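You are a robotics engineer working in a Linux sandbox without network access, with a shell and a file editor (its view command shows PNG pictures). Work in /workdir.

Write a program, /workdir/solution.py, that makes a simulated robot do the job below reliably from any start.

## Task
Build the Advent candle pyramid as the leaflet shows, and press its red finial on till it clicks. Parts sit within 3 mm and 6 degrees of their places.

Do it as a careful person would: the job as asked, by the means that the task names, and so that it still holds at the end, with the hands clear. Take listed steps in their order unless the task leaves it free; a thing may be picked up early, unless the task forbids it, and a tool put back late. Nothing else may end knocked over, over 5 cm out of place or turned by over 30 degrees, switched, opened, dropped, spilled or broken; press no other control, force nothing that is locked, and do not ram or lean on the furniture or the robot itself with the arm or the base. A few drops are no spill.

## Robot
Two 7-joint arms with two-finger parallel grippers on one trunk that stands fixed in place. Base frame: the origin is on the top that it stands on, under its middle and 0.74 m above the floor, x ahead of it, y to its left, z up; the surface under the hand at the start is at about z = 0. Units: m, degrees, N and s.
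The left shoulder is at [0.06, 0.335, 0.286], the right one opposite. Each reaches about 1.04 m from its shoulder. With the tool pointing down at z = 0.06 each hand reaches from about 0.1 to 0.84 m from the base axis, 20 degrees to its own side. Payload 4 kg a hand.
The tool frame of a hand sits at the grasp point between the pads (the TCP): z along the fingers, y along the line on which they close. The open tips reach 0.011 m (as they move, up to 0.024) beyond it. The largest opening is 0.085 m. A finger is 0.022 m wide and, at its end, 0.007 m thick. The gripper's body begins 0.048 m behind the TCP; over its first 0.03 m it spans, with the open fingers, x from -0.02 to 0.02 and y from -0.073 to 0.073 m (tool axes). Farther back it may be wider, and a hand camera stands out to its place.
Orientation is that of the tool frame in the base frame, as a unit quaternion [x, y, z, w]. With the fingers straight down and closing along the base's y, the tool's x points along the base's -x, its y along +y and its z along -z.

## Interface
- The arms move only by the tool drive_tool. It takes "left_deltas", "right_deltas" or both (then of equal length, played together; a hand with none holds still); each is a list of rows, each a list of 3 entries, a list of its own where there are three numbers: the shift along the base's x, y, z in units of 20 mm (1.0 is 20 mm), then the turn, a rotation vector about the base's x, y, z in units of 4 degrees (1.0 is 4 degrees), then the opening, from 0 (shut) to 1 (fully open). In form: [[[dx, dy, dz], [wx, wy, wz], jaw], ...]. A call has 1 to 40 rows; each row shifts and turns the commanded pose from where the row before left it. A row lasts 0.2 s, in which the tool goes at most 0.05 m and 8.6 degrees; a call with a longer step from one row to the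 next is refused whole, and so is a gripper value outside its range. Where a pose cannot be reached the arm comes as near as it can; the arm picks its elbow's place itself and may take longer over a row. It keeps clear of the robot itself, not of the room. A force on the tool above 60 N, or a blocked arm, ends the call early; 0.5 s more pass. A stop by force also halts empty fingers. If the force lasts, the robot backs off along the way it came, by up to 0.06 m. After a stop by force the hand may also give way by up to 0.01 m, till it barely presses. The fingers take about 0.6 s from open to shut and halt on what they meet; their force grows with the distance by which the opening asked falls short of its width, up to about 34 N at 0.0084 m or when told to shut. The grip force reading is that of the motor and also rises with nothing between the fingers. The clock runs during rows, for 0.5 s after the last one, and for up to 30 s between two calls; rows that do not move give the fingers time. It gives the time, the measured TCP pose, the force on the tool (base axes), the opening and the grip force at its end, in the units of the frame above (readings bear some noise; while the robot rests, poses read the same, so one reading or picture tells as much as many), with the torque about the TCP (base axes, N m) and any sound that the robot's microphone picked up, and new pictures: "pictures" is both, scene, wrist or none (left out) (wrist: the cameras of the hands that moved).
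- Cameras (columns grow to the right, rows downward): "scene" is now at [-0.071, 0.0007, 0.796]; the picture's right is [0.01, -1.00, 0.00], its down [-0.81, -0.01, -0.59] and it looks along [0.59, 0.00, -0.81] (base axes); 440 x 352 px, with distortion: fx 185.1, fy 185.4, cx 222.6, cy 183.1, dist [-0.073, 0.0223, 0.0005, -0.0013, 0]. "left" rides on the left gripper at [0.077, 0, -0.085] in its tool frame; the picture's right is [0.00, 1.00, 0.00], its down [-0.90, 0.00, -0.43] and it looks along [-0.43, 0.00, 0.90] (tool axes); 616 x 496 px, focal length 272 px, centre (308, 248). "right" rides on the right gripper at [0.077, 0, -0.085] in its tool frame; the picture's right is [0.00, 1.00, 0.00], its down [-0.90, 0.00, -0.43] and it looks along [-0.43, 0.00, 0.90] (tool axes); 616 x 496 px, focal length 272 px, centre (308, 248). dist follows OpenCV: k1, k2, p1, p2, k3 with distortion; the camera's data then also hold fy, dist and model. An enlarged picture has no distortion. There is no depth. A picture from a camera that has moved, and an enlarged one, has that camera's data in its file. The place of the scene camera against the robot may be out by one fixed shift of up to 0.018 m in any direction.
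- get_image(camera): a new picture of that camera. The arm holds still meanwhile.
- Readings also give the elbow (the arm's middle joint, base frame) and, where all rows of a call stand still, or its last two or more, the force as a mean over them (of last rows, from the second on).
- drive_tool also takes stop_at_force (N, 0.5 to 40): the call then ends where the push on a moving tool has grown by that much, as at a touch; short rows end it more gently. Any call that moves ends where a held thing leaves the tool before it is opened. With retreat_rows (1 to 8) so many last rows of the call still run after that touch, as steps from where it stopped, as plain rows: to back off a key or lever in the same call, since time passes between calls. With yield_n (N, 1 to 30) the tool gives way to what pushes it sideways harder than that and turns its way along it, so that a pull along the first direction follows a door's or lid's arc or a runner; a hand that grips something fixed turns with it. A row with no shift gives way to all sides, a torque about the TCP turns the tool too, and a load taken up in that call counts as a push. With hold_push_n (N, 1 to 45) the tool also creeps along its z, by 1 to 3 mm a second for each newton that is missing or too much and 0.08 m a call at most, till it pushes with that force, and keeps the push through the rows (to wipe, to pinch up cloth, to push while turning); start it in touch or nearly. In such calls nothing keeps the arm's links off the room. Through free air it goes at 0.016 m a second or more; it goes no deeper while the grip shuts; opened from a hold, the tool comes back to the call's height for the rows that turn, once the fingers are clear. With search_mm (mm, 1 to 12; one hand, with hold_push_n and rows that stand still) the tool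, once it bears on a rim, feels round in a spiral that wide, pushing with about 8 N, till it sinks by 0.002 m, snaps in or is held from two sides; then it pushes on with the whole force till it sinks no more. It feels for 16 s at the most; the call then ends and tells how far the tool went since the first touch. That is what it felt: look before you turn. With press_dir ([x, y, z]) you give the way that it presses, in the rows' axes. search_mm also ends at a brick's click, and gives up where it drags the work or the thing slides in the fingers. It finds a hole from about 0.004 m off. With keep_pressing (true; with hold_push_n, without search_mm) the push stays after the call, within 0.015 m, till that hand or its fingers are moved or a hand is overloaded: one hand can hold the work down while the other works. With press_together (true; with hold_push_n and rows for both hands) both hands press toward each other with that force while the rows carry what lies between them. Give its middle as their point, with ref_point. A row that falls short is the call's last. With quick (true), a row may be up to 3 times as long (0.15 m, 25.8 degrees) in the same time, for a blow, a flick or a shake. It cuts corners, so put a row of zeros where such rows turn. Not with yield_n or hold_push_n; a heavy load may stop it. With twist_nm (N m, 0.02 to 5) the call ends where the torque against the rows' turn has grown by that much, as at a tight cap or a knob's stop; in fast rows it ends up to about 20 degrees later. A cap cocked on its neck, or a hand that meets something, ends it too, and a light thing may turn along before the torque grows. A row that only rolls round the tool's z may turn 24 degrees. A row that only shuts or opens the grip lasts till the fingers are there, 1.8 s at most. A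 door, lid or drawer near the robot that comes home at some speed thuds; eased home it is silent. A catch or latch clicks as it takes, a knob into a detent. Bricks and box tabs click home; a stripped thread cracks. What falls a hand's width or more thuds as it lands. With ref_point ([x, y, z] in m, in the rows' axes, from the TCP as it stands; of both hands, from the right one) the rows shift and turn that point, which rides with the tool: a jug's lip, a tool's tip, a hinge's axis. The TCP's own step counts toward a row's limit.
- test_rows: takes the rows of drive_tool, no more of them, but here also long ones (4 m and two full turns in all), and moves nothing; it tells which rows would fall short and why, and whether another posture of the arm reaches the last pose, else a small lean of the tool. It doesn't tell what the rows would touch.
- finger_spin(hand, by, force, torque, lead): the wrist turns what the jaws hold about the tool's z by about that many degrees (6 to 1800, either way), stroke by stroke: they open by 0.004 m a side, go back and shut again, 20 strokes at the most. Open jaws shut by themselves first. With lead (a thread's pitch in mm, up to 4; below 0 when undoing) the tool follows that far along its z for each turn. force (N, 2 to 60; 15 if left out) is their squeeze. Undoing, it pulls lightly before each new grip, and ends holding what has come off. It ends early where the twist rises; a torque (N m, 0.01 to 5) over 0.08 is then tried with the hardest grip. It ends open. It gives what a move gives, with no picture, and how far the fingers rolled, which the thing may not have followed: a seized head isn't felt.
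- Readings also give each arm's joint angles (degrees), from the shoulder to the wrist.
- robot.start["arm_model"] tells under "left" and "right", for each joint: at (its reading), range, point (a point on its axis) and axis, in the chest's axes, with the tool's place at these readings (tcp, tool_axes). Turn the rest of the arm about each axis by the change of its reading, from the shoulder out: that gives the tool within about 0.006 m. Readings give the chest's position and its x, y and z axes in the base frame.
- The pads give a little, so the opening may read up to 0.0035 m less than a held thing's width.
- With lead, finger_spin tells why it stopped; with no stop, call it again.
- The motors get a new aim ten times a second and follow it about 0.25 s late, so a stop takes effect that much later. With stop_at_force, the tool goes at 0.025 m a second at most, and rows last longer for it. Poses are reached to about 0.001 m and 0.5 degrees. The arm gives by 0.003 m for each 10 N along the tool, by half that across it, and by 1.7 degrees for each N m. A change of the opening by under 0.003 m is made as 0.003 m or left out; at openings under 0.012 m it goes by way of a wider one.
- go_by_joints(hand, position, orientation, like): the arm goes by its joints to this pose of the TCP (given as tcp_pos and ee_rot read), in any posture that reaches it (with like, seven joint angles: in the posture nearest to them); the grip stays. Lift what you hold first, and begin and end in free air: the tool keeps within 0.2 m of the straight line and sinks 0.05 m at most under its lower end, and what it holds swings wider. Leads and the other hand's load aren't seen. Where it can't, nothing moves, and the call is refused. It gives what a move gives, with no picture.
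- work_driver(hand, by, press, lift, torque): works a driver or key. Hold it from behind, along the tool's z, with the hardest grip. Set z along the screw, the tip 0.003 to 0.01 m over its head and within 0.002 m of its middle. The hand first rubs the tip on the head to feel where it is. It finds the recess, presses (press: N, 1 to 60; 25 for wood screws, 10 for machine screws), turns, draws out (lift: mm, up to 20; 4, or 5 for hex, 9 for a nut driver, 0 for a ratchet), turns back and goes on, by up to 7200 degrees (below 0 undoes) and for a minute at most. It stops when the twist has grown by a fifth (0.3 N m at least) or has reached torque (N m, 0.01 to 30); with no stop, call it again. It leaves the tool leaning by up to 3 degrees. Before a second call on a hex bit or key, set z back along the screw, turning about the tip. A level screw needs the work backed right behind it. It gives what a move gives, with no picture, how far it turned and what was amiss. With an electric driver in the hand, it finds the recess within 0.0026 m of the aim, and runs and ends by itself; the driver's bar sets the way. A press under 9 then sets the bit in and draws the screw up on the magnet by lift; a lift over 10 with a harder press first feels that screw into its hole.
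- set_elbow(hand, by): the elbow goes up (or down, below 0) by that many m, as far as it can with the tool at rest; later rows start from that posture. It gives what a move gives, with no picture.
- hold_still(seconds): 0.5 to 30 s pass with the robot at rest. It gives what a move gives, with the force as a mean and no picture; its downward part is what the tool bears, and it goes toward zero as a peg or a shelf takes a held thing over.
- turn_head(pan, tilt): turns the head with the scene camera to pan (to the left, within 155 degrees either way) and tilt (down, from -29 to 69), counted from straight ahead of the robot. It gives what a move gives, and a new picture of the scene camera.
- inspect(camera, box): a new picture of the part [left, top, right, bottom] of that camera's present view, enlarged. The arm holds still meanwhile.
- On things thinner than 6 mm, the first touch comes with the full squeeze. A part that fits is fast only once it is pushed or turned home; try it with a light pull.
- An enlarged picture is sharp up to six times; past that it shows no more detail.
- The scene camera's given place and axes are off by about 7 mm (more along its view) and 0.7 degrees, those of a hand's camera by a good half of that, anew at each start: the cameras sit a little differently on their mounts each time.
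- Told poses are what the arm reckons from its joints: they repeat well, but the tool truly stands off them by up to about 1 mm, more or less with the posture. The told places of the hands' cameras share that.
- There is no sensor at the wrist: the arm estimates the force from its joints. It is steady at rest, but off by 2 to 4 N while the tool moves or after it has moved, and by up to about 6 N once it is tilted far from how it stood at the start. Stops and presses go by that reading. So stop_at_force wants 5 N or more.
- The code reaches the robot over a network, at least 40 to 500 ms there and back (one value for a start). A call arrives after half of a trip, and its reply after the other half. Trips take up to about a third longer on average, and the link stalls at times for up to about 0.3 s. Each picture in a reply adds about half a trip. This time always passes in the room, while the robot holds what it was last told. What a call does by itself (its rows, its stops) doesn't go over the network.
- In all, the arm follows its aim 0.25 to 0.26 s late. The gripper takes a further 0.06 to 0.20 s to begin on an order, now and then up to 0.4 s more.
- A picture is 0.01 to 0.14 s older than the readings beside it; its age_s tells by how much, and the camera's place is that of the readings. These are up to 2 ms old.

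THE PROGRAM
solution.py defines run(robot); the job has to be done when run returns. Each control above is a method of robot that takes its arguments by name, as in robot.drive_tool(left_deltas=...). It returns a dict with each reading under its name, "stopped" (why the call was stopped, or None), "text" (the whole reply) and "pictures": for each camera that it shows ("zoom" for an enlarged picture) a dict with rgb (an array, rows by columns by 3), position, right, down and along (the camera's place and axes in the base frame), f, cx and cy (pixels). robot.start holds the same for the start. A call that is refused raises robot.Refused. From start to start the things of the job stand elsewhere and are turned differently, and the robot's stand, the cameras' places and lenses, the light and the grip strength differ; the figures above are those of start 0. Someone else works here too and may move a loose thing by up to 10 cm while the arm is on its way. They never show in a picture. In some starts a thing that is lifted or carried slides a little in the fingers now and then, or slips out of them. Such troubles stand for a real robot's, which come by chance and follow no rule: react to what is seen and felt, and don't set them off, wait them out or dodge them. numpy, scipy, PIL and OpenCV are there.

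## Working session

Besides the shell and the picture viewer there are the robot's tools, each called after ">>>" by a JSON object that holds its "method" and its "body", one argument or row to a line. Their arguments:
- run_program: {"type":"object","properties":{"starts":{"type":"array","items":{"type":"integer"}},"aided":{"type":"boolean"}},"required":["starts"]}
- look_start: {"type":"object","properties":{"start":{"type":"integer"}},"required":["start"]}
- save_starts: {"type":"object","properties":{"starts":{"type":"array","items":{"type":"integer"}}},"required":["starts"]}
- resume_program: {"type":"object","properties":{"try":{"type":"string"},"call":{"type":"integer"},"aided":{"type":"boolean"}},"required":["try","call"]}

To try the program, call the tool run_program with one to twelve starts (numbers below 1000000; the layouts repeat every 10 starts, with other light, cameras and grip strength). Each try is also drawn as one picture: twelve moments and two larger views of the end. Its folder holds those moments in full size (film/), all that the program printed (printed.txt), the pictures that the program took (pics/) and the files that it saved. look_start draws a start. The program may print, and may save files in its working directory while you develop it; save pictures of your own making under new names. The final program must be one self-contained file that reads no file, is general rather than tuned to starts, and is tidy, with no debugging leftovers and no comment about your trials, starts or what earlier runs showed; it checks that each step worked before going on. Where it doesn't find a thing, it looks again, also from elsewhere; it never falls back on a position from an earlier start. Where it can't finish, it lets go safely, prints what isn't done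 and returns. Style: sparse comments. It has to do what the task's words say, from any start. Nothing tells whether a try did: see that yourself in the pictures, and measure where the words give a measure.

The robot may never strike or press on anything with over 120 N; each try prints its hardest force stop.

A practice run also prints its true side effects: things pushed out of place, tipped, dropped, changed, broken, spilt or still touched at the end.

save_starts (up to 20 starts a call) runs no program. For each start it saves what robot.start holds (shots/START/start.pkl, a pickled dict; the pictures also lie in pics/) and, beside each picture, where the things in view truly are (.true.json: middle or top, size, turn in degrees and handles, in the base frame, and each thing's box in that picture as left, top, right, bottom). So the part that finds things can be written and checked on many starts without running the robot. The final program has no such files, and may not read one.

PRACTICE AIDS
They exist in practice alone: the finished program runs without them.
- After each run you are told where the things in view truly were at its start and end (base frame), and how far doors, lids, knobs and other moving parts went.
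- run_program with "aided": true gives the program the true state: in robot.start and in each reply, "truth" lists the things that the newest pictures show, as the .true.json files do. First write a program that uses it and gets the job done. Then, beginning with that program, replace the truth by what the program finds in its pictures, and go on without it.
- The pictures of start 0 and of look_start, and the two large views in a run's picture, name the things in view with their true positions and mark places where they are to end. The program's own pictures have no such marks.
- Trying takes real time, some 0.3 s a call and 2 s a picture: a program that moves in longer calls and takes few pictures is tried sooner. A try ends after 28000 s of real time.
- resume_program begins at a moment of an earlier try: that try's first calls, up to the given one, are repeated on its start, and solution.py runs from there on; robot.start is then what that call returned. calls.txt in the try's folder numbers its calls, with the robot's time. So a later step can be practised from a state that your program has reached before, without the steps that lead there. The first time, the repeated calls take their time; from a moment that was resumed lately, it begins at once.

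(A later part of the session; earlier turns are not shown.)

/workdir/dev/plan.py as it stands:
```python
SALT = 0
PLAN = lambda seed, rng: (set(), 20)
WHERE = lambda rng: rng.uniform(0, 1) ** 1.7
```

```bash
        seat.done = True

    # ------------------------------------------------------------ the whole

    def review(self, hand):
        """After a fall, checks what has been built, as far as it is not covered."""
        filled = [s for s in self.seats if s.part]
        if covers := [s for s in filled if s.kind in (CROSS, FAN)]:
            covers[-1].done = False
            return
        if self.turntable.part:
            self.find_turn(hand)
        for seat in filled:
            if seat is not self.turntable and not self.check_seat(hand, seat, hand.yaw(hand.aim)):
                print(f"A {seat.kind.name} has been knocked out of its seat.")
        if self.turntable.part:
            self.lead_back(hand)

    def back_off(self):
        hand = self.active
        if hand.part and hand.part.state != "seated":
            hand.go(raised(hand.aim, 40), step=10)
        else:
            self.release(hand, 60)

    def look_again(self):
        """After a trouble, sees how things now stand."""
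        self.back_off()
        if not self.parts:
            return
        hand = self.use(self.other(self.active) if self.active.part else self.active)
        self.find_base(hand)
        if self.shaken:
            self.review(hand)
            self.shaken = False
        elif not self.other(hand).part and all(p.state in ("stocked", "seated") for p in self.parts):
            self.take_stock()

    def advance(self):
        for hand in self.hands:
            if not hand.calibrated:
                self.calibrate(hand)
        if not self.parts:
            self.take_stock()
        for seat in self.seats:
            if not seat.done:
                self.fill(seat)

    def build(self):
        for attempt in range(20):
            try:
                if attempt:
                    self.look_again()
                return self.advance()
            except self.troubles as trouble:
                print("Trouble:", trouble)
                self.shaken |= isinstance(trouble, Slip)
        raise Impasse("too many troubles")

    def stand_clear(self, hand):
        """Sets down what the hand still holds, and takes the hand away."""
        if hand.part and held_by_top(hand) and hand.part.home is not None:
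            self.travel(self.use(hand), raised(self.pose_for(hand, hand.part.home), 40))
            hand.feel((0, 0, -42))
            self.release(hand, 60)
        elif hand.part:
            self.lay_down(self.use(hand))
        self.park(hand)


def run(robot):
    robot = spy(robot)  #D
    job = Job(robot)
    attach(job)  #D
    try:
        job.build()
        print("Done: the pyramid stands and its finial has clicked.")
    except Impasse as impasse:
        print(f"Not done, as {impasse}. Still to be set:", ", ".join(s.kind.name for s in job.seats if not s.done))
    finally:
        for step in (job.back_off, *(partial(job.stand_clear, hand) for hand in (job.active, job.other(job.active)))):
            try:
                step()
            except job.troubles as trouble:
                print("Trouble:", trouble)
E
python3 - <<'E'
p='/workdir/dev/core.py'; s=open(p).read()
s=s.replace('''from dataclasses import dataclass
from itertools import product
''','''from dataclasses import dataclass, replace
from functools import partial
from itertools import chain, product
''')
open(p,'w').write(s)
p='/workdir/dev/shapes.py'; s=open(p).read()
s=s.replace('''
    def is_like(self, other):
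        return all(dist(self.at(z), other.at(z)) < 12 for z in (0, self.kind.height))
''','')
a=s.index('def distinct('); b=s.index('def refine(')
s=s[:a]+'''def distinct(parts, count, shares):
    """The first few parts that differ in where they have these shares of their height."""
    chosen = {}
    for part in parts:
        spots = np.array([part.at(share * part.kind.height) for share in shares])
        if all(np.linalg.norm(spots - others, axis=1).max() > 14 for others in chosen.values()):
            chosen[part] = spots
        if len(chosen) == count:
            break
    return list(chosen)


'''+s[b:]
s=s.replace("period=120, aside=(65, 0), lies=(16.5, 155))","period=120, aside=(65, 0), lies=(16.5, 155),\n    holds=(-13,))")
s=s.replace('''    @property
    def radius(self):''','''    @cached_property
    def radius(self):''').replace('''    @property
    def height(self):''','''    @cached_property
    def height(self):''')
open(p,'w').write(s)
p='/workdir/dev/core.py'; s=open(p).read()
s=s.replace("from functools import partial","from functools import cached_property, partial")
open(p,'w').write(s)
p='/workdir/dev/hand.py'; s=open(p).read()
s=s.replace('''    def way_to(self, goal):''','''    def next_yaw(self):
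        """A turn of the wrist that gives the camera another side."""
        return self.side * ((self.side * self.yaw(self.aim) + 90) % 290 + 10)

    def way_to(self, goal):''')
open(p,'w').write(s)
E
grep -h "^cal " runs/024_*/log.txt | awk '{print $3, $NF}' | tr '\n' ';'; echo; grep -h "^tray" runs/024_*/log.txt | sed 's/  */ /g' | cut -c1-70 | head -8
```

```text
62 0.171;49 0.143;40 0.197;58 0.172;44 0.103;41 0.175;30 0.167;60 0.205;45 0.242;61 0.145;26 0.168;42 0.171;33 0.193;60 0.131;60 0.31;18 0.113;38 0.16;46 0.148;58 0.262;61 0.153;58 0.103;60 0.155;58 0.185;42 0.265;
tray [ 477.66 -307.5 16. ] yaw -1.5 score 0.51 (149.5, 109.5)
tray [469.5 306.36 16. ] yaw 0.1 score 0.72 (154, 134.5)
tray [ 469.72 -309.99 16. ] yaw 0.0 score 0.52 (149.5, 109.5)
tray [469.39 304.52 16. ] yaw 2.7 score 0.70 (154, 134.5)
tray [ 488.17 -305.56 16. ] yaw 1.1 score 0.51 (149.5, 109.5)
tray [470.46 309.66 16. ] yaw -0.0 score 0.75 (154, 134.5)
tray [ 489.26 -318.6 16. ] yaw -3.7 score 0.52 (149.5, 109.5)
tray [464.46 298.53 16. ] yaw 1.8 score 0.72 (154, 134.5)
```

```bash
cd /workdir && ls && ls dev && wc -l dev/{core,shapes,hand,hooks,drop,plan,job}.py && cat build.sh && cat dev/core.py
```

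```text
build.sh
dev
pics
runs
shots
solution.py
start0
v
ba.py
bias.py
calls.py
core.py
drop.py
hand.py
hand_v1.py
hooks.py
j.py
job.py
job_v1.py
job_v2a.py
job_v2b.py
lib0.py
mosaic.py
plan.py
plan_drops4.py
rect.py
shapes.py
show.py
showf.py
slides.py
stats.py
story.py
t_ex.py
t_roll.py
t_seek.py
t_slide.py
t_slide2.py
t_sym.py
t_tray.py
tile.py
tools.py
v1_full.py
  345 dev/core.py
  243 dev/shapes.py
  199 dev/hand.py
   29 dev/hooks.py
   44 dev/drop.py
    3 dev/plan.py
  744 dev/job.py
 1607 total
cat dev/core.py dev/shapes.py dev/hand.py dev/hooks.py dev/drop.py dev/plan.py dev/job.py > solution.py
python3 -c "import solution"
from dataclasses import dataclass, replace
from functools import cached_property, partial
from itertools import chain, product

import cv2
import numpy as np
from scipy.ndimage import maximum_filter1d
from scipy.optimize import least_squares
from scipy.spatial.distance import cdist
from scipy.spatial.transform import Rotation

# All lengths are in millimetres, all angles in degrees.
DOWN = np.diag([-1.0, 1.0, -1.0])


class Trouble(Exception):
    """A step did not work, and is worth another look."""


class Slip(Trouble):
    """A part has fallen, and may have upset others."""


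class Impasse(Exception):
    """The job cannot be finished."""


# ---------------------------------------------------------------- geometry

def turn(x=0.0, y=0.0, z=0.0):
    return Rotation.from_rotvec([x, y, z], degrees=True).as_matrix()


def rotvec(R):
    return Rotation.from_matrix(R).as_rotvec(degrees=True)


def frame(p=(0, 0, 0), R=None):
    T = np.eye(4)
    T[:3, 3] = p
    if R is not None:
        T[:3, :3] = R
    return T


def upright(x, y, z, yaw=0.0):
    return frame((x, y, z), turn(z=yaw))


def screw(x):
    return frame(x[:3], turn(*x[3:6]))


def about(point, R):
    return frame(point, R) @ frame(np.negative(point))


def apply(T, X):
    return np.asarray(X, float) @ T[:3, :3].T + T[:3, 3]


def inv(T):
    return frame(-T[:3, :3].T @ T[:3, 3], T[:3, :3].T)


def yaw_of(T):
    return np.degrees(np.arctan2(T[1, 0] - T[0, 1], T[0, 0] + T[1, 1]))


def tilt_of(T):
    return np.degrees(np.arccos(np.clip(T[2, 2], -1, 1)))


def wrap(a, period=360.0):
    return (a + period / 2) % period - period / 2


def polar(r, a):
    return r * np.array([np.cos(np.radians(a)), np.sin(np.radians(a))])


def bearing(v):
    return np.degrees(np.arctan2(v[1], v[0]))


def dist(a, b):
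    return float(np.linalg.norm(np.subtract(a, b)))


def between(a, b, step):
    return np.linspace(a, b, int(dist(a, b) / step) + 2)


def circle(r, count, z, start=0.0):
    return [(*polar(r, start + 360 * k / count), z) for k in range(count)]


# ---------------------------------------------------------------- pictures

LENS = frame((77, 0, -85), turn(y=-25.5) @ turn(z=90))


class View:
    def __init__(self, picture, tcp, mount):
        u, _, v = np.linalg.svd(np.stack([picture[k] for k in ("right", "down", "along")], 1))
        self.told = frame(tcp, u @ v @ LENS[:3, :3].T) @ LENS
        self.T = self.told @ mount
        self.f = picture["f"]
        self.centre = np.array([picture["cx"], picture["cy"]]) - 0.5
        self.rgb = np.asarray(picture["rgb"], np.float32)
        self.size = np.array(self.rgb.shape[1::-1])
        self.lab = cv2.GaussianBlur(cv2.cvtColor(self.rgb / 255, cv2.COLOR_RGB2Lab), (0, 0), 0.8)
        self.fields = {}

    @property
    def eye(self):
        return self.T[:3, 3]

    def project(self, X):
        d = (X - self.eye) @ self.T[:3, :3]
        return self.centre + self.f * d[..., :2] / np.maximum(d[..., 2:], 1.0)

    def scale(self, X):
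        """Pixels per millimetre at X."""
        return self.f / np.maximum((X - self.eye) @ self.T[:3, 2], 1.0)

    def on_level(self, uv, z):
        ray = np.append((np.asarray(uv) - self.centre) / self.f, 1) @ self.T[:3, :3].T
        return self.eye + ray * (z - self.eye[2]) / ray[2]

    def shows(self, uv, margin=2):
        return np.all((uv >= margin) & (uv < self.size - 1 - margin), -1)

    @staticmethod
    def sample(image, uv):
        flat = uv.reshape(-1, uv.shape[-2], 2).astype(np.float32)
        out = np.concatenate([cv2.remap(image, flat[i:i + 30000], None, cv2.INTER_LINEAR,
                                        borderMode=cv2.BORDER_REPLICATE)
                              for i in range(0, len(flat), 30000)])
        return out.reshape(uv.shape[:-1] + image.shape[2:])

    def field(self, blur):
        """Edge direction as a doubled angle, of a length that saturates with the contrast."""
        blur = max(0.5, round(blur * 2) / 2)
        if blur not in self.fields:
            lab = cv2.GaussianBlur(self.lab, (0, 0), blur * 0.6)
            gx = cv2.Sobel(lab, cv2.CV_32F, 1, 0, scale=0.125)
            gy = cv2.Sobel(lab, cv2.CV_32F, 0, 1, scale=0.125)
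            J = np.dstack([(gx * gx - gy * gy).sum(2), 2 * (gx * gy).sum(2), (gx * gx + gy * gy).sum(2)])
            J = cv2.GaussianBlur(J, (0, 0), blur * 0.6)
            field = J[..., :2] / (J[..., 2:] + (2.5 / (1 + 0.4 * blur)) ** 2)
            field[[0, -1]] = field[:, [0, -1]] = 0
            self.fields[blur] = np.ascontiguousarray(field)
        return self.fields[blur]


class Shape:
    """A turned solid, given by its (radius, height) profile, with further rings and lines on it."""

    def __init__(self, profile=(), rings=(), lines=(), gap=1.0):
        self.profile = np.array(profile, float).reshape(-1, 2)
        self.rings, self.lines, self.gap = rings, lines, gap
        if len(self.profile):
            self.low = self.profile[:, 1].min() - 1
            cells = np.round((self.profile - [0, self.low]) * 10).astype(np.int32)
            self.solid = np.zeros(cells.max(0)[::-1] + 10, np.uint8)
            cv2.fillPoly(self.solid, [cells], 1)
        self.cloud = np.array([p for a, b in zip(self.profile, self.profile[1:]) for r, z in between(a, b, 6)
                               for p in circle(r, int(r) + 1, z)]
                              + [p for a, b in lines for p in between(a, b, 6)])

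    def hides(self, X, eye):
        if not len(self.profile):
            return np.zeros(len(X), bool)
        ray = eye - X
        ray /= np.linalg.norm(ray, axis=1, keepdims=True)
        P = X[:, None] + ray[:, None] * np.geomspace(0.7, 120, 60)[:, None]
        r = np.minimum(np.hypot(P[..., 0], P[..., 1]) * 10 + 2, self.solid.shape[1] - 1)
        z = np.clip((P[..., 2] - self.low) * 10 + 1, 0, self.solid.shape[0] - 1)
        return self.solid[z.astype(int), r.astype(int)].any(1)

    def edges(self, eye, coarse=1.0):
        """Points and directions of the edges that an eye at this place sees."""
        gap = self.gap * coarse
        points, tangents = [], []

        def ring(x, y, z, r):
            a = np.linspace(0, 2 * np.pi, int(np.clip(2 * np.pi * r / gap, 10, 90)), endpoint=False)
            out = np.stack([np.cos(a), np.sin(a), 0 * a], 1)
            return [x, y, z] + r * out, np.stack([-np.sin(a), np.cos(a), 0 * a], 1), out

        def line(a, b):
            length = dist(a, b)
            n = int(length / gap)
            if n:
                points.append(a + np.outer((np.arange(n) + 0.5) / n, b - a))
                tangents.append(np.tile((b - a) / length, (n, 1)))

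        run = np.diff(self.profile, axis=0)
        normals = run[:, ::-1] * [1, -1] / np.linalg.norm(run, axis=1, keepdims=True)
        reach, toward = np.hypot(*eye[:2]) + 1e-6, np.arctan2(eye[1], eye[0])
        for i, (nr, nz) in enumerate(normals):
            (r, z), (r2, z2) = self.profile[i:i + 2]
            if i and r > 0.5:
                X, D, out = ring(0, 0, z, r)
                faces = [((n[0] * out + [0, 0, n[1]]) * (eye - X)).sum(1) > 0 for n in normals[i - 1:i + 1]]
                keep = faces[0] != faces[1]
                if normals[i - 1] @ normals[i] < 0.3:
                    keep |= faces[0]
                points.append(X[keep])
                tangents.append(D[keep])
            if nr > 0.1:
                c = (nr * r - nz * (eye[2] - z)) / (nr * reach)
                if abs(c) < 1:
                    for a in toward + np.arccos(c) * np.array([1, -1]):
                        line(np.array([r * np.cos(a), r * np.sin(a), z]),
                             np.array([r2 * np.cos(a), r2 * np.sin(a), z2]))
        for spec in self.rings:
            X, D, _ = ring(*spec)
            points.append(X)
            tangents.append(D)
        for a, b in self.lines:
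            line(np.array(a, float), np.array(b, float))
        X, D = np.concatenate(points), np.concatenate(tangents)
        seen = ~self.hides(X, eye)
        return X[seen], D[seen]


class Group:
    """Several shapes, each at its pose."""

    def __init__(self, members):
        self.members = members

    def edges(self, eye, coarse=1.0):
        points, tangents = [], []
        for i, (shape, T) in enumerate(self.members):
            X, D = shape.edges(apply(inv(T), eye), coarse)
            X, D = apply(T, X), D @ T[:3, :3].T
            for other, U in self.members[:i] + self.members[i + 1:]:
                seen = ~other.hides(apply(inv(U), X), apply(inv(U), eye))
                X, D = X[seen], D[seen]
            points.append(X)
            tangents.append(D)
        return np.concatenate(points), np.concatenate(tangents)


def outline(view, shape, T, coarse=1.0, hidden=None):
    """The shape's edges in the picture: points in the room, their pixels and the normals there."""
    X, D = shape.edges(apply(inv(T), view.eye), coarse)
    X, D = apply(T, X), D @ T[:3, :3].T
    if hidden is not None:
        seen = ~hidden(X, view)
        X, D = X[seen], D[seen]
    uv = view.project(X)
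    along = view.project(X + 0.1 * D) - uv
    along /= np.linalg.norm(along, axis=1, keepdims=True) + 1e-9
    return X, uv, along[:, ::-1] * [1, -1]


def match(view, shape, T, shifts, blur, hidden=None):
    """How well the picture's edges run along the shape's, for each shift of it."""
    X, _, n = outline(view, shape, T, max(1.0, blur), hidden)
    if len(X) < 8:
        return np.zeros(len(shifts))
    field = view.field(blur * view.scale(T[:3, 3]))
    doubled = np.stack([n[:, 0] ** 2 - n[:, 1] ** 2, 2 * n[:, 0] * n[:, 1]], 1)
    return (view.sample(field, view.project(X + shifts[:, None])) * doubled).sum(2).mean(1)


def grid(radius, step):
    s = np.arange(-(radius // step), radius // step + 1) * step
    g = np.stack(np.meshgrid(s, s, [0.0]), -1).reshape(-1, 3)
    return g[np.linalg.norm(g, axis=1) <= radius + 1e-6]


def cube(count, step):
    return step * np.array(sorted(product(range(-count, count + 1), repeat=3), key=np.linalg.norm), float)


def spun(T, yaws):
    return [T @ upright(0, 0, 0, yaw) for yaw in yaws]


def search(views, shape, poses, shifts, blur, hidden=None):
    best = poses[0], -1.0
    for T in poses:
        score = np.mean([match(v, shape, T, shifts, blur, hidden) for v in views], 0)
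        if score.max() > best[1]:
            best = frame(shifts[score.argmax()]) @ T, float(score.max())
    return best


def find_edges(view, X, uv, n, reach):
    """For each point, how far along its normal the picture has an edge (pixels), and how surely."""
    scale = view.scale(X)
    span = np.maximum(reach * scale, 2.0)
    s = np.linspace(-1, 1, 25) * span[:, None]
    side = n[:, ::-1] * [1, -1] * np.maximum(0.3 * scale, 1.0)[:, None]
    P = uv[:, None] + s[..., None] * n[:, None]
    half = np.maximum(span / 12, 1.0)[:, None, None] * n[:, None]
    step = sum(view.sample(view.lab, P + half + k * side[:, None])
               - view.sample(view.lab, P - half + k * side[:, None]) for k in (-1, 0, 1)) / 3
    g = np.linalg.norm(step, axis=2)
    peak = np.zeros_like(g)
    peak[:, 1:-1] = g[:, 1:-1] * ((g[:, 1:-1] >= g[:, :-2]) & (g[:, 1:-1] >= g[:, 2:]))
    k = np.clip((np.sqrt(peak) * np.exp(-np.linspace(-1, 1, 25) ** 2)).argmax(1), 1, 23)
    i = np.arange(len(k))
    a, b, c = g[i, k - 1], g[i, k], g[i, k + 1]
    offset = s[i, k] + np.clip((a - c) / (2 * (a - 2 * b + c) - 1e-6), -0.5, 0.5) * span / 12
    sure = peak[i, k] ** 2 / (peak[i, k] ** 2 + 9.0)
    return offset, sure * view.shows(uv)


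def fit(views, shape, T, slack, reaches=(2.0, 1.2, 0.8, 0.6), hidden=None):
    """Fits the shape's pose to the edges. Slack says how far each of its six coordinates may stray.
    Returns the pose and the share of the outline that lies on edges."""
    slack, prior, share = np.asarray(slack, float), T, 0.0
    for reach in reaches:
        rows, errors, weights, widths = [], [], [], []
        for view in views:
            X, uv, n = outline(view, shape, T, hidden=hidden)
            seen = view.shows(uv)
            X, uv, n = X[seen], uv[seen], n[seen]
            if len(X) < 8:
                continue
            offset, sure = find_edges(view, X, uv, n, reach)
            scale = view.scale(X)
            moves = [np.tile(e, (len(X), 1)) for e in np.eye(3)]
            moves += [np.radians(np.cross(e, X - T[:3, 3])) for e in np.eye(3)]
            rows.append(np.stack([((view.project(X + 0.01 * m) - uv) * n).sum(1) * 100 / scale for m in moves], 1))
            errors.append(offset / scale)
            weights.append(sure)
            widths.append(np.maximum(reach / 4, 0.4 / scale))
        if not rows:
            return T, 0.0
        J, e, sure, width = map(np.concatenate, (rows, errors, weights, widths))
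        strayed = np.append(T[:3, 3] - prior[:3, 3], rotvec(T[:3, :3] @ prior[:3, :3].T))
        stiff, x = 1 / np.maximum(slack, 1e-4) ** 2, np.zeros(6)
        for _ in range(6):
            w = sure / (1 + ((e - J @ x) / width) ** 2) ** 2 / 0.3 ** 2
            x = np.linalg.solve(J.T @ (J * w[:, None]) + np.diag(stiff), J.T @ (w * e) - stiff * strayed)
        T = frame(T[:3, 3] + x[:3], turn(*x[3:]) @ T[:3, :3])
        share = float(np.mean(sure * (np.abs(e - J @ x) < 1.7 * width)))
    return T, share
```

```bash
cd /workdir && cat dev/shapes.py dev/hand.py
```

```text
# ---------------------------------------------------------------- the kit

def spokes(corners, count):
    return [(turn(z=360 * k / count) @ a, turn(z=360 * k / count) @ b)
            for k in range(count) for a, b in zip(corners, corners[1:])]


def axis(*heights):
    return [(0, 0, z) for z in heights]


def rectangle(x, y):
    return Shape(lines=spokes([(-x, y, 0), (x, y, 0), (x, -y, 0)], 2), gap=3)


def hole(r):
    return Shape(rings=[(0, 0, 0, r)], gap=0.5)


# Ranges of hue and of chroma.
RED, BROWN, BRASS = ((10, 52), (22, 150)), ((20, 70), (9, 60)), ((50, 105), (20, 150))
PALE, DARK = ((58, 110), (15, 70)), ((-180, 180), (0, 24))


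@dataclass(eq=False)
class Kind:
    """A kind of part. Its origin is where it bears on its seat."""
    name: str
    count: int
    shape: Shape
    paint: tuple
    spots: list            # points at which it shows that paint
    tip: float             # where the fingertips go
    width: float           # the opening when it is held there
    gates: tuple           # heights above its seat at which it begins to engage
    stock: float = 16.0    # its height while it waits on its tray
    period: float = 0.0    # its symmetry, if it is not round
    aside: tuple = (0, 0)  # where the hand must have the seat to see it past the part
    lies: tuple = ()       # the tilts at which it can come to rest on a flat top
    holds: tuple = ()      # heights at which it can be taken from the side, leaving its top free

    @cached_property
    def radius(self):
        return np.hypot(*self.shape.cloud[:, :2].T).max()

    @cached_property
    def height(self):
        return self.shape.cloud[:, 2].max()

    @property
    def wide(self):
        return self.radius > 40

    def girth(self, z):
        """The width that a finger meets from the side at this height."""
        X = self.shape.cloud[np.abs(self.shape.cloud[:, 2] - z) <= 11]
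        return 2 * np.hypot(*X[:, :2].T).max()


HOLDER = Kind("holder", 4, Shape(
    [(0, -11), (2.9, -11), (3.9, -9), (3.9, 0), (6, 0), (14.6, 2), (14.6, 3.4), (9, 2.5), (9, 17), (9.9, 18.6),
     (8.3, 18.6), (7.6, 17), (7.6, 4), (0, 4)], gap=0.7),
    BRASS, circle(12, 6, 3) + circle(9, 4, 18), tip=5, width=20.5, gates=(11,),
    lies=(48, 106.5, 180), holds=(-13,))
TURNTABLE = Kind("turntable", 1, Shape(
    [(0, -11), (3.1, -11), (3.1, 0), (12, 0), (12, 2), (46.8, 2), (46.8, 11), (9, 11), (9, 31), (3.3, 31),
     (3.3, 18), (0, 18)], rings=[(*p, 3.5) for p in circle(32, 3, 11)]),
    PALE, circle(41, 8, 11), tip=14, width=18, gates=(11,), period=120, aside=(65, 0), lies=(16.5, 155),
    holds=(-13,))
SINGER = Kind("singer", 3, Shape(
    [(0, -6.5), (2, -6.5), (3, -4.5), (3, 0), (10.4, 0), (10.4, 2), (9.4, 22.5), (7.5, 25.7), (9, 25.7), (9, 27.5),
     (4, 29.5), (6.8, 32), (6.8, 39.8), (8.6, 39.8), (8.6, 41), (5.4, 41), (5.8, 47), (5, 48), (0, 48)], gap=0.7),
    DARK, axis(2, 6, 10, 45), tip=23.5, width=18, gates=(6.5,), period=360, lies=(92.7,), holds=(8,))
CANDLE = Kind("candle", 4, Shape(
    [(0, 0), (5.8, 0), (7, 3), (7, 62), (3, 68), (0.5, 68), (0.5, 75), (0, 75)], gap=0.8),
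    RED, axis(16, 26, 36, 46, 56), tip=35, width=14, gates=(15,), stock=4, lies=(90,), holds=(18, 8))
HALF_PILLAR = [(0, -11), (3, -11), (4, -9), (4, 0), (7.9, 0), (7.9, 12), (5.2, 16.3), (7.2, 21.8), (5.6, 26.5)]
PILLAR = Kind("pillar", 4, Shape(HALF_PILLAR + [(7.5, 60)] + [(r, 120 - z) for r, z in HALF_PILLAR[::-1]]),
    PALE, axis(6, 30, 55, 80, 100, 115), tip=94, width=15.6, gates=(11,), lies=(90,), holds=(60, 10))
SHAFT = Kind("shaft", 1, Shape(
    [(0, -12), (2, -12), (3, -10), (3, 0), (6.4, 0), (6.4, 4), (4.5, 10), (4.5, 50), (6.8, 55), (6.8, 77.5),
     (4, 84), (3.5, 84), (3.5, 111.7), (2, 111.7), (2, 145.5), (0.8, 148.5), (0, 148.5)]),
    PALE, axis(3, 20, 40, 60, 72), tip=86, width=7.1, gates=(12,), lies=(90,), holds=(66, 35))
CROSS = Kind("cross", 1, Shape(
    rings=[(0, 0, 10, 4.6)] + [(*p, 4.8) for p in circle(68, 4, 10)],
    lines=spokes([(19, -8.1, 10), (73.4, -10.7, 10), (78.6, -4.8, 10), (78.6, 4.8, 10), (73.4, 10.7, 10),
                  (19, 8.1, 10)], 4), gap=1.5),
    BROWN, circle(30, 4, 10) + circle(52, 4, 10), tip=1, width=44, gates=(59.5, 22.7, 11), stock=26, period=90,
    aside=(70, 0))
FAN = Kind("fan", 1, Shape(
    [(0, 0), (12.7, 0), (12.7, 9.7), (8.8, 12.7), (8.8, 26), (7.3, 27.5), (0, 27.5)],
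    lines=spokes([(14, -2.9, 8.4), (77.5, -13.2, 3.5), (83, 0, 9.8), (77.5, 13.2, 16.1), (14, 2.9, 11.2)], 10),
    gap=1.5),
    PALE, circle(60, 10, 10), tip=15, width=17.9, gates=(37,), period=36, aside=(70, 85))
FINIAL = Kind("finial", 1, Shape(
    [(0, 0), (6, 0), (8.3, 3.5), (8.3, 12.7), (2.9, 18.7), (0.8, 28.7), (0, 28.7)], gap=0.6),
    RED, axis(4, 7, 11, 15), tip=2, width=16.8, gates=(9.3,), lies=(90,), holds=(-4,))
KINDS = [FAN, CROSS, TURNTABLE, PILLAR, SHAFT, CANDLE, SINGER, HOLDER, FINIAL]

BASE_TOP, TRAY_TOP, TRAY_SIZES = 20.0, 16.0, ((154, 134.5), (149.5, 109.5))
BASE_HOLES = [(0, 0, 0, 3.5)] + [(*p, 4.3) for p in circle(68, 4, 0) + circle(80, 4, 0, 45)]
BASE, BASE_RIM = Shape(rings=BASE_HOLES, gap=0.8), Shape(rings=[(0, 0, 0, 99.5)], gap=2)

# What is seen of the seats that are not plain holes, each with its origin at the seat.
CUP = Shape(HOLDER.shape.profile[4:] - [0, 4], gap=0.6)
HUB = Shape([(0, -20), (9, -20), (9, 0), (3.3, 0), (3.3, -13), (0, -13)], gap=0.6)
POSTS = Group([(PILLAR.shape, frame(p)) for p in circle(68, 4, -120)] + [(SHAFT.shape, frame((0, 0, -89)))])
SPINDLE = Shape([(0, -12), (3.5, -12), (3.5, 0), (2, 0), (2, 33.8), (0.8, 36.8), (0, 36.8)], gap=0.5)
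CAP = Shape([(0, -14), (8.8, -14), (8.8, -1.5), (7.3, 0), (2, 0), (2, 6.3), (0.8, 9.3), (0, 9.3)], gap=0.5)


@dataclass(eq=False)
class Part:
    kind: Kind
    T: np.ndarray
    home: np.ndarray = None
    state: str = "stocked"  # or lost, fallen, seated

    def at(self, z):
        return apply(self.T, (0, 0, z))

    @property
    def middle(self):
        return self.at(self.kind.height / 2)

    @property
    def core(self):
        return between(self.at(0.2 * self.kind.height), self.at(0.8 * self.kind.height), 4)

    @property
    def cloud(self):
        return apply(self.T, self.kind.shape.cloud)


@dataclass(eq=False)
class Seat:
    """A place in the pyramid, given relative to the part in another seat or else to the base."""
    kind: Kind
    on: "Seat"
    offset: np.ndarray
    mark: Shape
    part: Part = None
    done: bool = False


def leaflet():
    """The seats, in the order of the leaflet's steps."""
    def at(r, a, z=0.0):
        return upright(*polar(r, a), z, a)

    holders = [Seat(HOLDER, None, at(80, a), hole(4.3)) for a in (45, 135, -45, -135)]
    turntable = Seat(TURNTABLE, None, at(0, 0), hole(3.5))
    singers = [Seat(SINGER, turntable, at(32, a, 11), hole(3.5)) for a in (0, 120, 240)]
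    candles = [Seat(CANDLE, holder, at(0, 0, 4), CUP) for holder in holders[::-1]]
    pillars = [Seat(PILLAR, None, at(68, a), hole(4.3)) for a in (90, 0, 180, -90)]
    shaft = Seat(SHAFT, turntable, at(0, 0, 31), HUB)
    cross = Seat(CROSS, None, at(0, 0, 120), POSTS)
    fan = Seat(FAN, None, at(0, 90, 142.7), SPINDLE)
    finial = Seat(FINIAL, fan, at(0, 0, 27.5), CAP)
    return [*holders, turntable, *singers, *candles, *pillars, shaft, cross, fan, finial]


def painted(views, kind, T, shifts):
    """For each shift, whether a part there would have its colour."""
    X = apply(T, kind.spots) + shifts[:, None]
    pixels = [v.project(X) for v in views]
    _, a, b = np.median(np.concatenate([v.sample(v.lab, uv) for v, uv in zip(views, pixels)], 1), 1).T
    (h0, h1), (c0, c1) = kind.paint
    hue, chroma = np.degrees(np.arctan2(b, a)), np.hypot(a, b)
    shown = np.all([v.shows(uv).mean(1) > 0.5 for v, uv in zip(views, pixels)], 0)
    return shown & (h0 <= hue) & (hue <= h1) & (c0 <= chroma) & (chroma <= c1)


def standing(kind, z):
    return spun(upright(0, 0, z), np.arange(0, kind.period, 4) if kind in (CROSS, FAN) else [0])


def resting(kind, levels, tilts):
    """Poses at these tilts, turned every way, with their lowest point on these levels."""
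    poses = []
    for tilt in tilts:
        step = 360 if tilt % 180 == 0 else 30 if kind.wide else 5 if kind.height > 60 else 12
        spins = np.arange(0, kind.period, 6) if kind in (CROSS, FAN) else [0]
        for T in spun(frame(R=turn(y=tilt)) @ frame((0, 0, -kind.height / 2)), spins):
            low = apply(T, kind.shape.cloud)[:, 2].min() - 10 * (kind is CROSS)
            poses += [upright(0, 0, z - low, yaw) @ T for z in levels for yaw in range(0, 360, step)]
    return poses


def sweep(views, kind, poses, centre, half, step):
    """Scores these poses of a kind of part all over an area. Returns the best, the likeliest first."""
    s = np.arange(-12, 12) * float(step)
    tile = np.stack(np.meshgrid(s, s, [0.0]), -1).reshape(-1, 3)
    found = []
    counts = np.round(np.divide(half, 24 * step))
    for x, y in product(*(c + 24 * step * np.arange(-n, n + 1) for c, n in zip(centre, counts))):
        for T in poses:
            T = frame((x, y, 0)) @ T
            shifts = tile[painted(views, kind, T, tile)]
            if len(shifts):
                T, score = search(views, kind.shape, [T], shifts, step)
                found.append((score, Part(kind, T, T)))
    return sorted(found, key=lambda f: -f[0])


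def distinct(parts, count, shares):
    """The first few parts that differ in where they have these shares of their height."""
    chosen = {}
    for part in parts:
        spots = np.array([part.at(share * part.kind.height) for share in shares])
        if all(np.linalg.norm(spots - others, axis=1).max() > 14 for others in chosen.values()):
            chosen[part] = spots
        if len(chosen) == count:
            break
    return list(chosen)


def refine(views, part, blurs):
    """Moves a part, free in all directions, to where it fits the pictures best. Returns how well it fits."""
    kind, T = part.kind, part.T
    for blur in blurs:
        turns = [a for a in cube(1, np.degrees(blur / max(kind.height / 2, kind.radius))) if kind.wide or not a[2]]
        for _ in range(8):
            poses = [T @ about((0, 0, kind.height / 2), turn(*a)) for a in turns]
            T, score = search(views, kind.shape, poses, cube(2, blur / 1.5), blur)
            if np.allclose(T, poses[0]):
                break
    part.T, share = fit(views, kind.shape, T, (2, 2, 2, 3, 3, 3))
    return score * share


def facing(view, T):
    """A singer's pose with its x toward the red mouth, or None if the face is turned away."""
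    angles = bearing(apply(inv(T), view.eye)) + np.arange(-70, 71)
    X = np.array([[(*polar(6.8, a), z) for a in angles] for z in np.arange(31, 35, 0.3)])
    _, a, b = view.sample(view.lab, view.project(apply(T, X))).T
    red = np.maximum(a - 0.5 * np.abs(b) - 4, 0).sum(1)
    if red.max() < 12:
        return None
    red *= np.abs(angles - angles[red.argmax()]) < 12
    return T @ upright(0, 0, 0, np.average(angles, weights=red))


# ---------------------------------------------------------------- hands

def reach(gap):
    """How far the fingertips stand out beyond the TCP."""
    return np.interp(gap, (16, 35, 60, 85), (24.3, 23, 19, 11))


def hand_boxes(gap):
    """The hand as boxes (low corner, high corner) in the tool frame."""
    g, t = gap / 2, reach(gap)
    fingers = np.array([[(-11, g, t - 40), (11, g + 14, t)], [(-20, g, t - 75), (20, g + 38, t - 39)]])
    body = [[(-20, -73, -95), (20, 73, -48)], [(-58, -40, -300), (40, 40, -78)],
            [(40, -21, -135), (100, 21, -82)], [(40, -35, -300), (85, 35, -125)]]
    return np.concatenate([fingers, np.sort(fingers * [1, -1, 1], 1), body])


def clearance(boxes, T, cloud):
    X = apply(inv(T), cloud)
    X = X[np.all((X > boxes.min((0, 1)) - 30) & (X < boxes.max((0, 1)) + 30), 1), None]
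    return np.linalg.norm(np.maximum(np.maximum(boxes[:, 0] - X, X - boxes[:, 1]), 0), axis=2).min(initial=30)


def corners(boxes, T):
    return apply(T, [corner for box in boxes for corner in product(*box.T)])


def lowest(boxes, T):
    return corners(boxes, T)[:, 2].min()


def tool(p, yaw, lean=(0, 0)):
    return frame(p, turn(*lean) @ turn(z=yaw) @ DOWN)


def raised(T, by):
    return frame((0, 0, by)) @ T


def backed(T, by):
    return T @ frame((0, 0, -by))


def lean_of(T):
    return 180 - tilt_of(T)


class Hand:
    def __init__(self, robot, name):
        self.robot, self.name = robot, name
        self.side = 1 if name == "left" else -1
        self.jaw, self.mount, self.middle = 1.0, np.eye(4), 0.0
        self.part, self.grip, self.clicked, self.calibrated = None, None, False, False
        self.read(robot.start)
        self.aim, self.doubt, self.first = self.T.copy(), 1.0, (self.T, self.joints)
        self.size = np.array(robot.start["pictures"][name]["rgb"].shape[1::-1])
        self.lens = [robot.start["pictures"][name][key] for key in ("f", "cx", "cy")]

    def read(self, reply):
        get = lambda key: np.array(reply[f"{self.name}_{key}"])
        self.T = frame(1000 * get("tcp_pos"), Rotation.from_quat(get("ee_rot")).as_matrix())
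        self.force, self.gap, self.joints = get("contact_force"), 1000 * float(get("finger_gap")), get("joint angles")
        self.clicked |= any(sound in str(reply.get("heard")) for sound in ("snap", "click"))

    @property
    def p(self):
        return self.T[:3, 3].copy()

    def yaw(self, T):
        """The wrist's turn at a pose, counted so that it never passes the wrist's stop."""
        return 140 * self.side + wrap(yaw_of(T[:3, :3] @ DOWN) - 140 * self.side)

    def can_turn_to(self, T):
        return 10 <= self.side * self.yaw(T) <= 300

    def next_yaw(self):
        """A turn of the wrist that gives the camera another side."""
        return self.side * ((self.side * self.yaw(self.aim) + 90) % 290 + 10)

    def way_to(self, goal):
        ends = []
        for T in (self.aim, goal):
            lean = rotvec(T[:3, :3] @ (turn(z=self.yaw(T)) @ DOWN).T)
            ends.append(np.array([*T[:3, 3], self.yaw(T), *lean[:2]]))
        span = ends[1] - ends[0]
        steps = int(max(np.linalg.norm(span[:2]) / 25, np.linalg.norm(span[3:]) / 15)) + 1
        return [tool(x[:3], x[3], x[4:]) for x in np.linspace(*ends, steps + 1)]

    def rows(self, poses, step=np.inf, spin_step=np.inf):
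        rows = []
        for a, b in zip([self.aim, *poses], poses):
            shift, spin = b[:3, 3] - a[:3, 3], rotvec(b[:3, :3] @ a[:3, :3].T)
            n = int(max(np.linalg.norm(shift) / step, np.linalg.norm(spin) / spin_step)) + 1
            if max(np.abs(shift).max(), np.abs(spin).max()) > 1e-3:
                rows += [[(shift / n / 20).tolist(), (spin / n / 4).tolist(), self.jaw]] * n
        return rows

    def can_reach(self, goal):
        way = self.way_to(raised(goal, max(0, 250 - goal[2, 3])))
        reply = self.robot.test_rows(**{self.name + "_deltas": self.rows(way + [goal])[-40:]})
        print('  test lean %.0f yaw %.0f' % (lean_of(goal), self.yaw(goal)), reply["text"][:200])  #D
        return "short" not in reply["text"]

    def unwind(self):
        """Takes the arm back to the posture in which it began, high above the table."""
        T, joints = self.first
        self.go(raised(self.aim, 400 - self.p[2]))
        self.read(self.robot.go_by_joints(hand=self.name, position=[0.45, 0.3 * self.side, 0.4], like=joints.tolist(),
                                          orientation=Rotation.from_matrix(T[:3, :3]).as_quat().tolist()))
        self.aim, self.doubt = self.T.copy(), 1.0

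    def drive(self, rows, touching=False, **options):
        """Plays rows, and keeps track of the pose that the arm would hold if nothing pushed it."""
        stopped = None
        while rows and not stopped:
            batch, rows, aims = rows[:40], rows[40:], [self.aim]
            reply = self.robot.drive_tool(**{self.name + "_deltas": batch}, **options)
            self.read(reply)
            stopped, parts = reply["stopped"], 10 if reply["stopped"] else 1
            for shift, spin, _ in batch:
                shift, spin = np.multiply(shift, 20 / parts), turn(*np.multiply(spin, 4 / parts))
                for _ in range(parts):
                    aims.append(frame(aims[-1][:3, 3] + shift, spin @ aims[-1][:3, :3]))
            self.aim = min(aims, key=lambda T: dist(T[:3, 3], self.p)) if stopped else aims[-1]
            if stopped and "row's line" not in reply["text"]:
                self.aim, self.doubt = self.T.copy(), 1.0
            elif not touching:
                self.doubt += 0.01 + (0.003 * 20 * sum(np.linalg.norm(row[0]) for row in batch)) ** 2
                gain = self.doubt / (self.doubt + 0.06)
                self.doubt *= 1 - gain
                astray = np.linalg.norm(rotvec(self.T[:3, :3] @ self.aim[:3, :3].T)) > 1.5
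                self.aim = frame(self.aim[:3, 3] + gain * (self.p - self.aim[:3, 3]),
                                 (self.T if astray else self.aim)[:3, :3])
        if self.part and (self.gap < 3.5 or "left the tool" in str(stopped)):
            part, self.part = self.part, None
            part.T, part.state = self.T @ self.grip, "lost"
            raise Slip(f"the {part.kind.name} slipped out of the fingers")
        return stopped

    def go(self, *poses, step=40.0, rest=0, **options):
        return self.drive(self.rows(poses, step, 8) + [[[0, 0, 0], [0, 0, 0], self.jaw]] * rest, **options)

    def feel(self, by, step=2.0):
        """A slow move that ends where the tool meets something."""
        return self.go(frame(by) @ self.aim, step=step, touching=True, stop_at_force=10)

    def bring(self, point, spot, **options):
        """Shifts the tool so that a point that rides with it comes to a spot."""
        self.go(frame(spot - self.T[:3, :3] @ point, self.aim[:3, :3]), step=15, **options)

    def settle(self, point, spot):
        """The same, but exactly. The arm skips very small steps, so each approach is from the side."""
        for _ in range(3):
            self.bring(point, spot + 2.4)
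            self.bring(point, spot)
            if dist(apply(self.T, point)[:2], spot[:2]) < 0.45:
                break

    def open_to(self, gap):
        self.jaw = float(np.clip(gap / 85, 0, 1))
        self.go(rest=3, touching=True)

    def take(self, part, z):
        """Notes that the pads have closed on a part at this height, and so have centred it."""
        grip = inv(self.T) @ part.T
        along, point = grip[:3, 2], apply(grip, (0, 0, z))
        swing = turn(*np.degrees(np.cross(along, along * [1, 0, 1])))
        self.grip = frame((0, self.middle - point[1], 0)) @ about(point, swing) @ grip
        self.part, self.clicked = part, False

    def boxes(self):
        boxes = hand_boxes(max(self.gap, 85 * self.jaw))
        if self.part:
            X = apply(self.grip, self.part.kind.shape.cloud)
            boxes = np.concatenate([boxes, [[X.min(0), X.max(0)]]])
        return boxes

    def hidden(self, X, view):
        """Which points the fingers hide from the hand's camera."""
        to_tool = LENS @ self.mount @ inv(view.T)
        eye = apply(to_tool, view.eye)
        t = (hand_boxes(self.gap + 1)[:5, :, None] - eye) / (apply(to_tool, X) - eye + 1e-9)
        return (t.min(1).max(2) < np.minimum(t.max(1).min(2), 1)).any(0)

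    def look(self, at=None, width=None):
        """A picture, enlarged so as to show about this width round a point."""
        if at is not None:
            (f, *centre), d = self.lens, apply(inv(self.T @ LENS @ self.mount), at)
            half = np.clip(width * f / d[2] / self.size[1], 1 / 6, 1) * self.size / 2
            mid = np.clip(centre + f * d[:2] / d[2], half, self.size - half)
            if half[0] < 0.45 * self.size[0]:
                box = [int(round(x)) for x in (*(mid - half), *(mid + half))]
                return View(self.robot.inspect(camera=self.name, box=box)["pictures"]["zoom"], self.p, self.mount)
        return View(self.robot.get_image(camera=self.name)["pictures"][self.name], self.p, self.mount)

    def look_at(self, part, margin=10):
        top = np.abs((part.T[:3, :3].T @ self.T[:3, 2])[2])
        return self.look(part.middle, 2 * part.kind.radius + (1 - 0.5 * top) * part.kind.height + 2 * margin)
```

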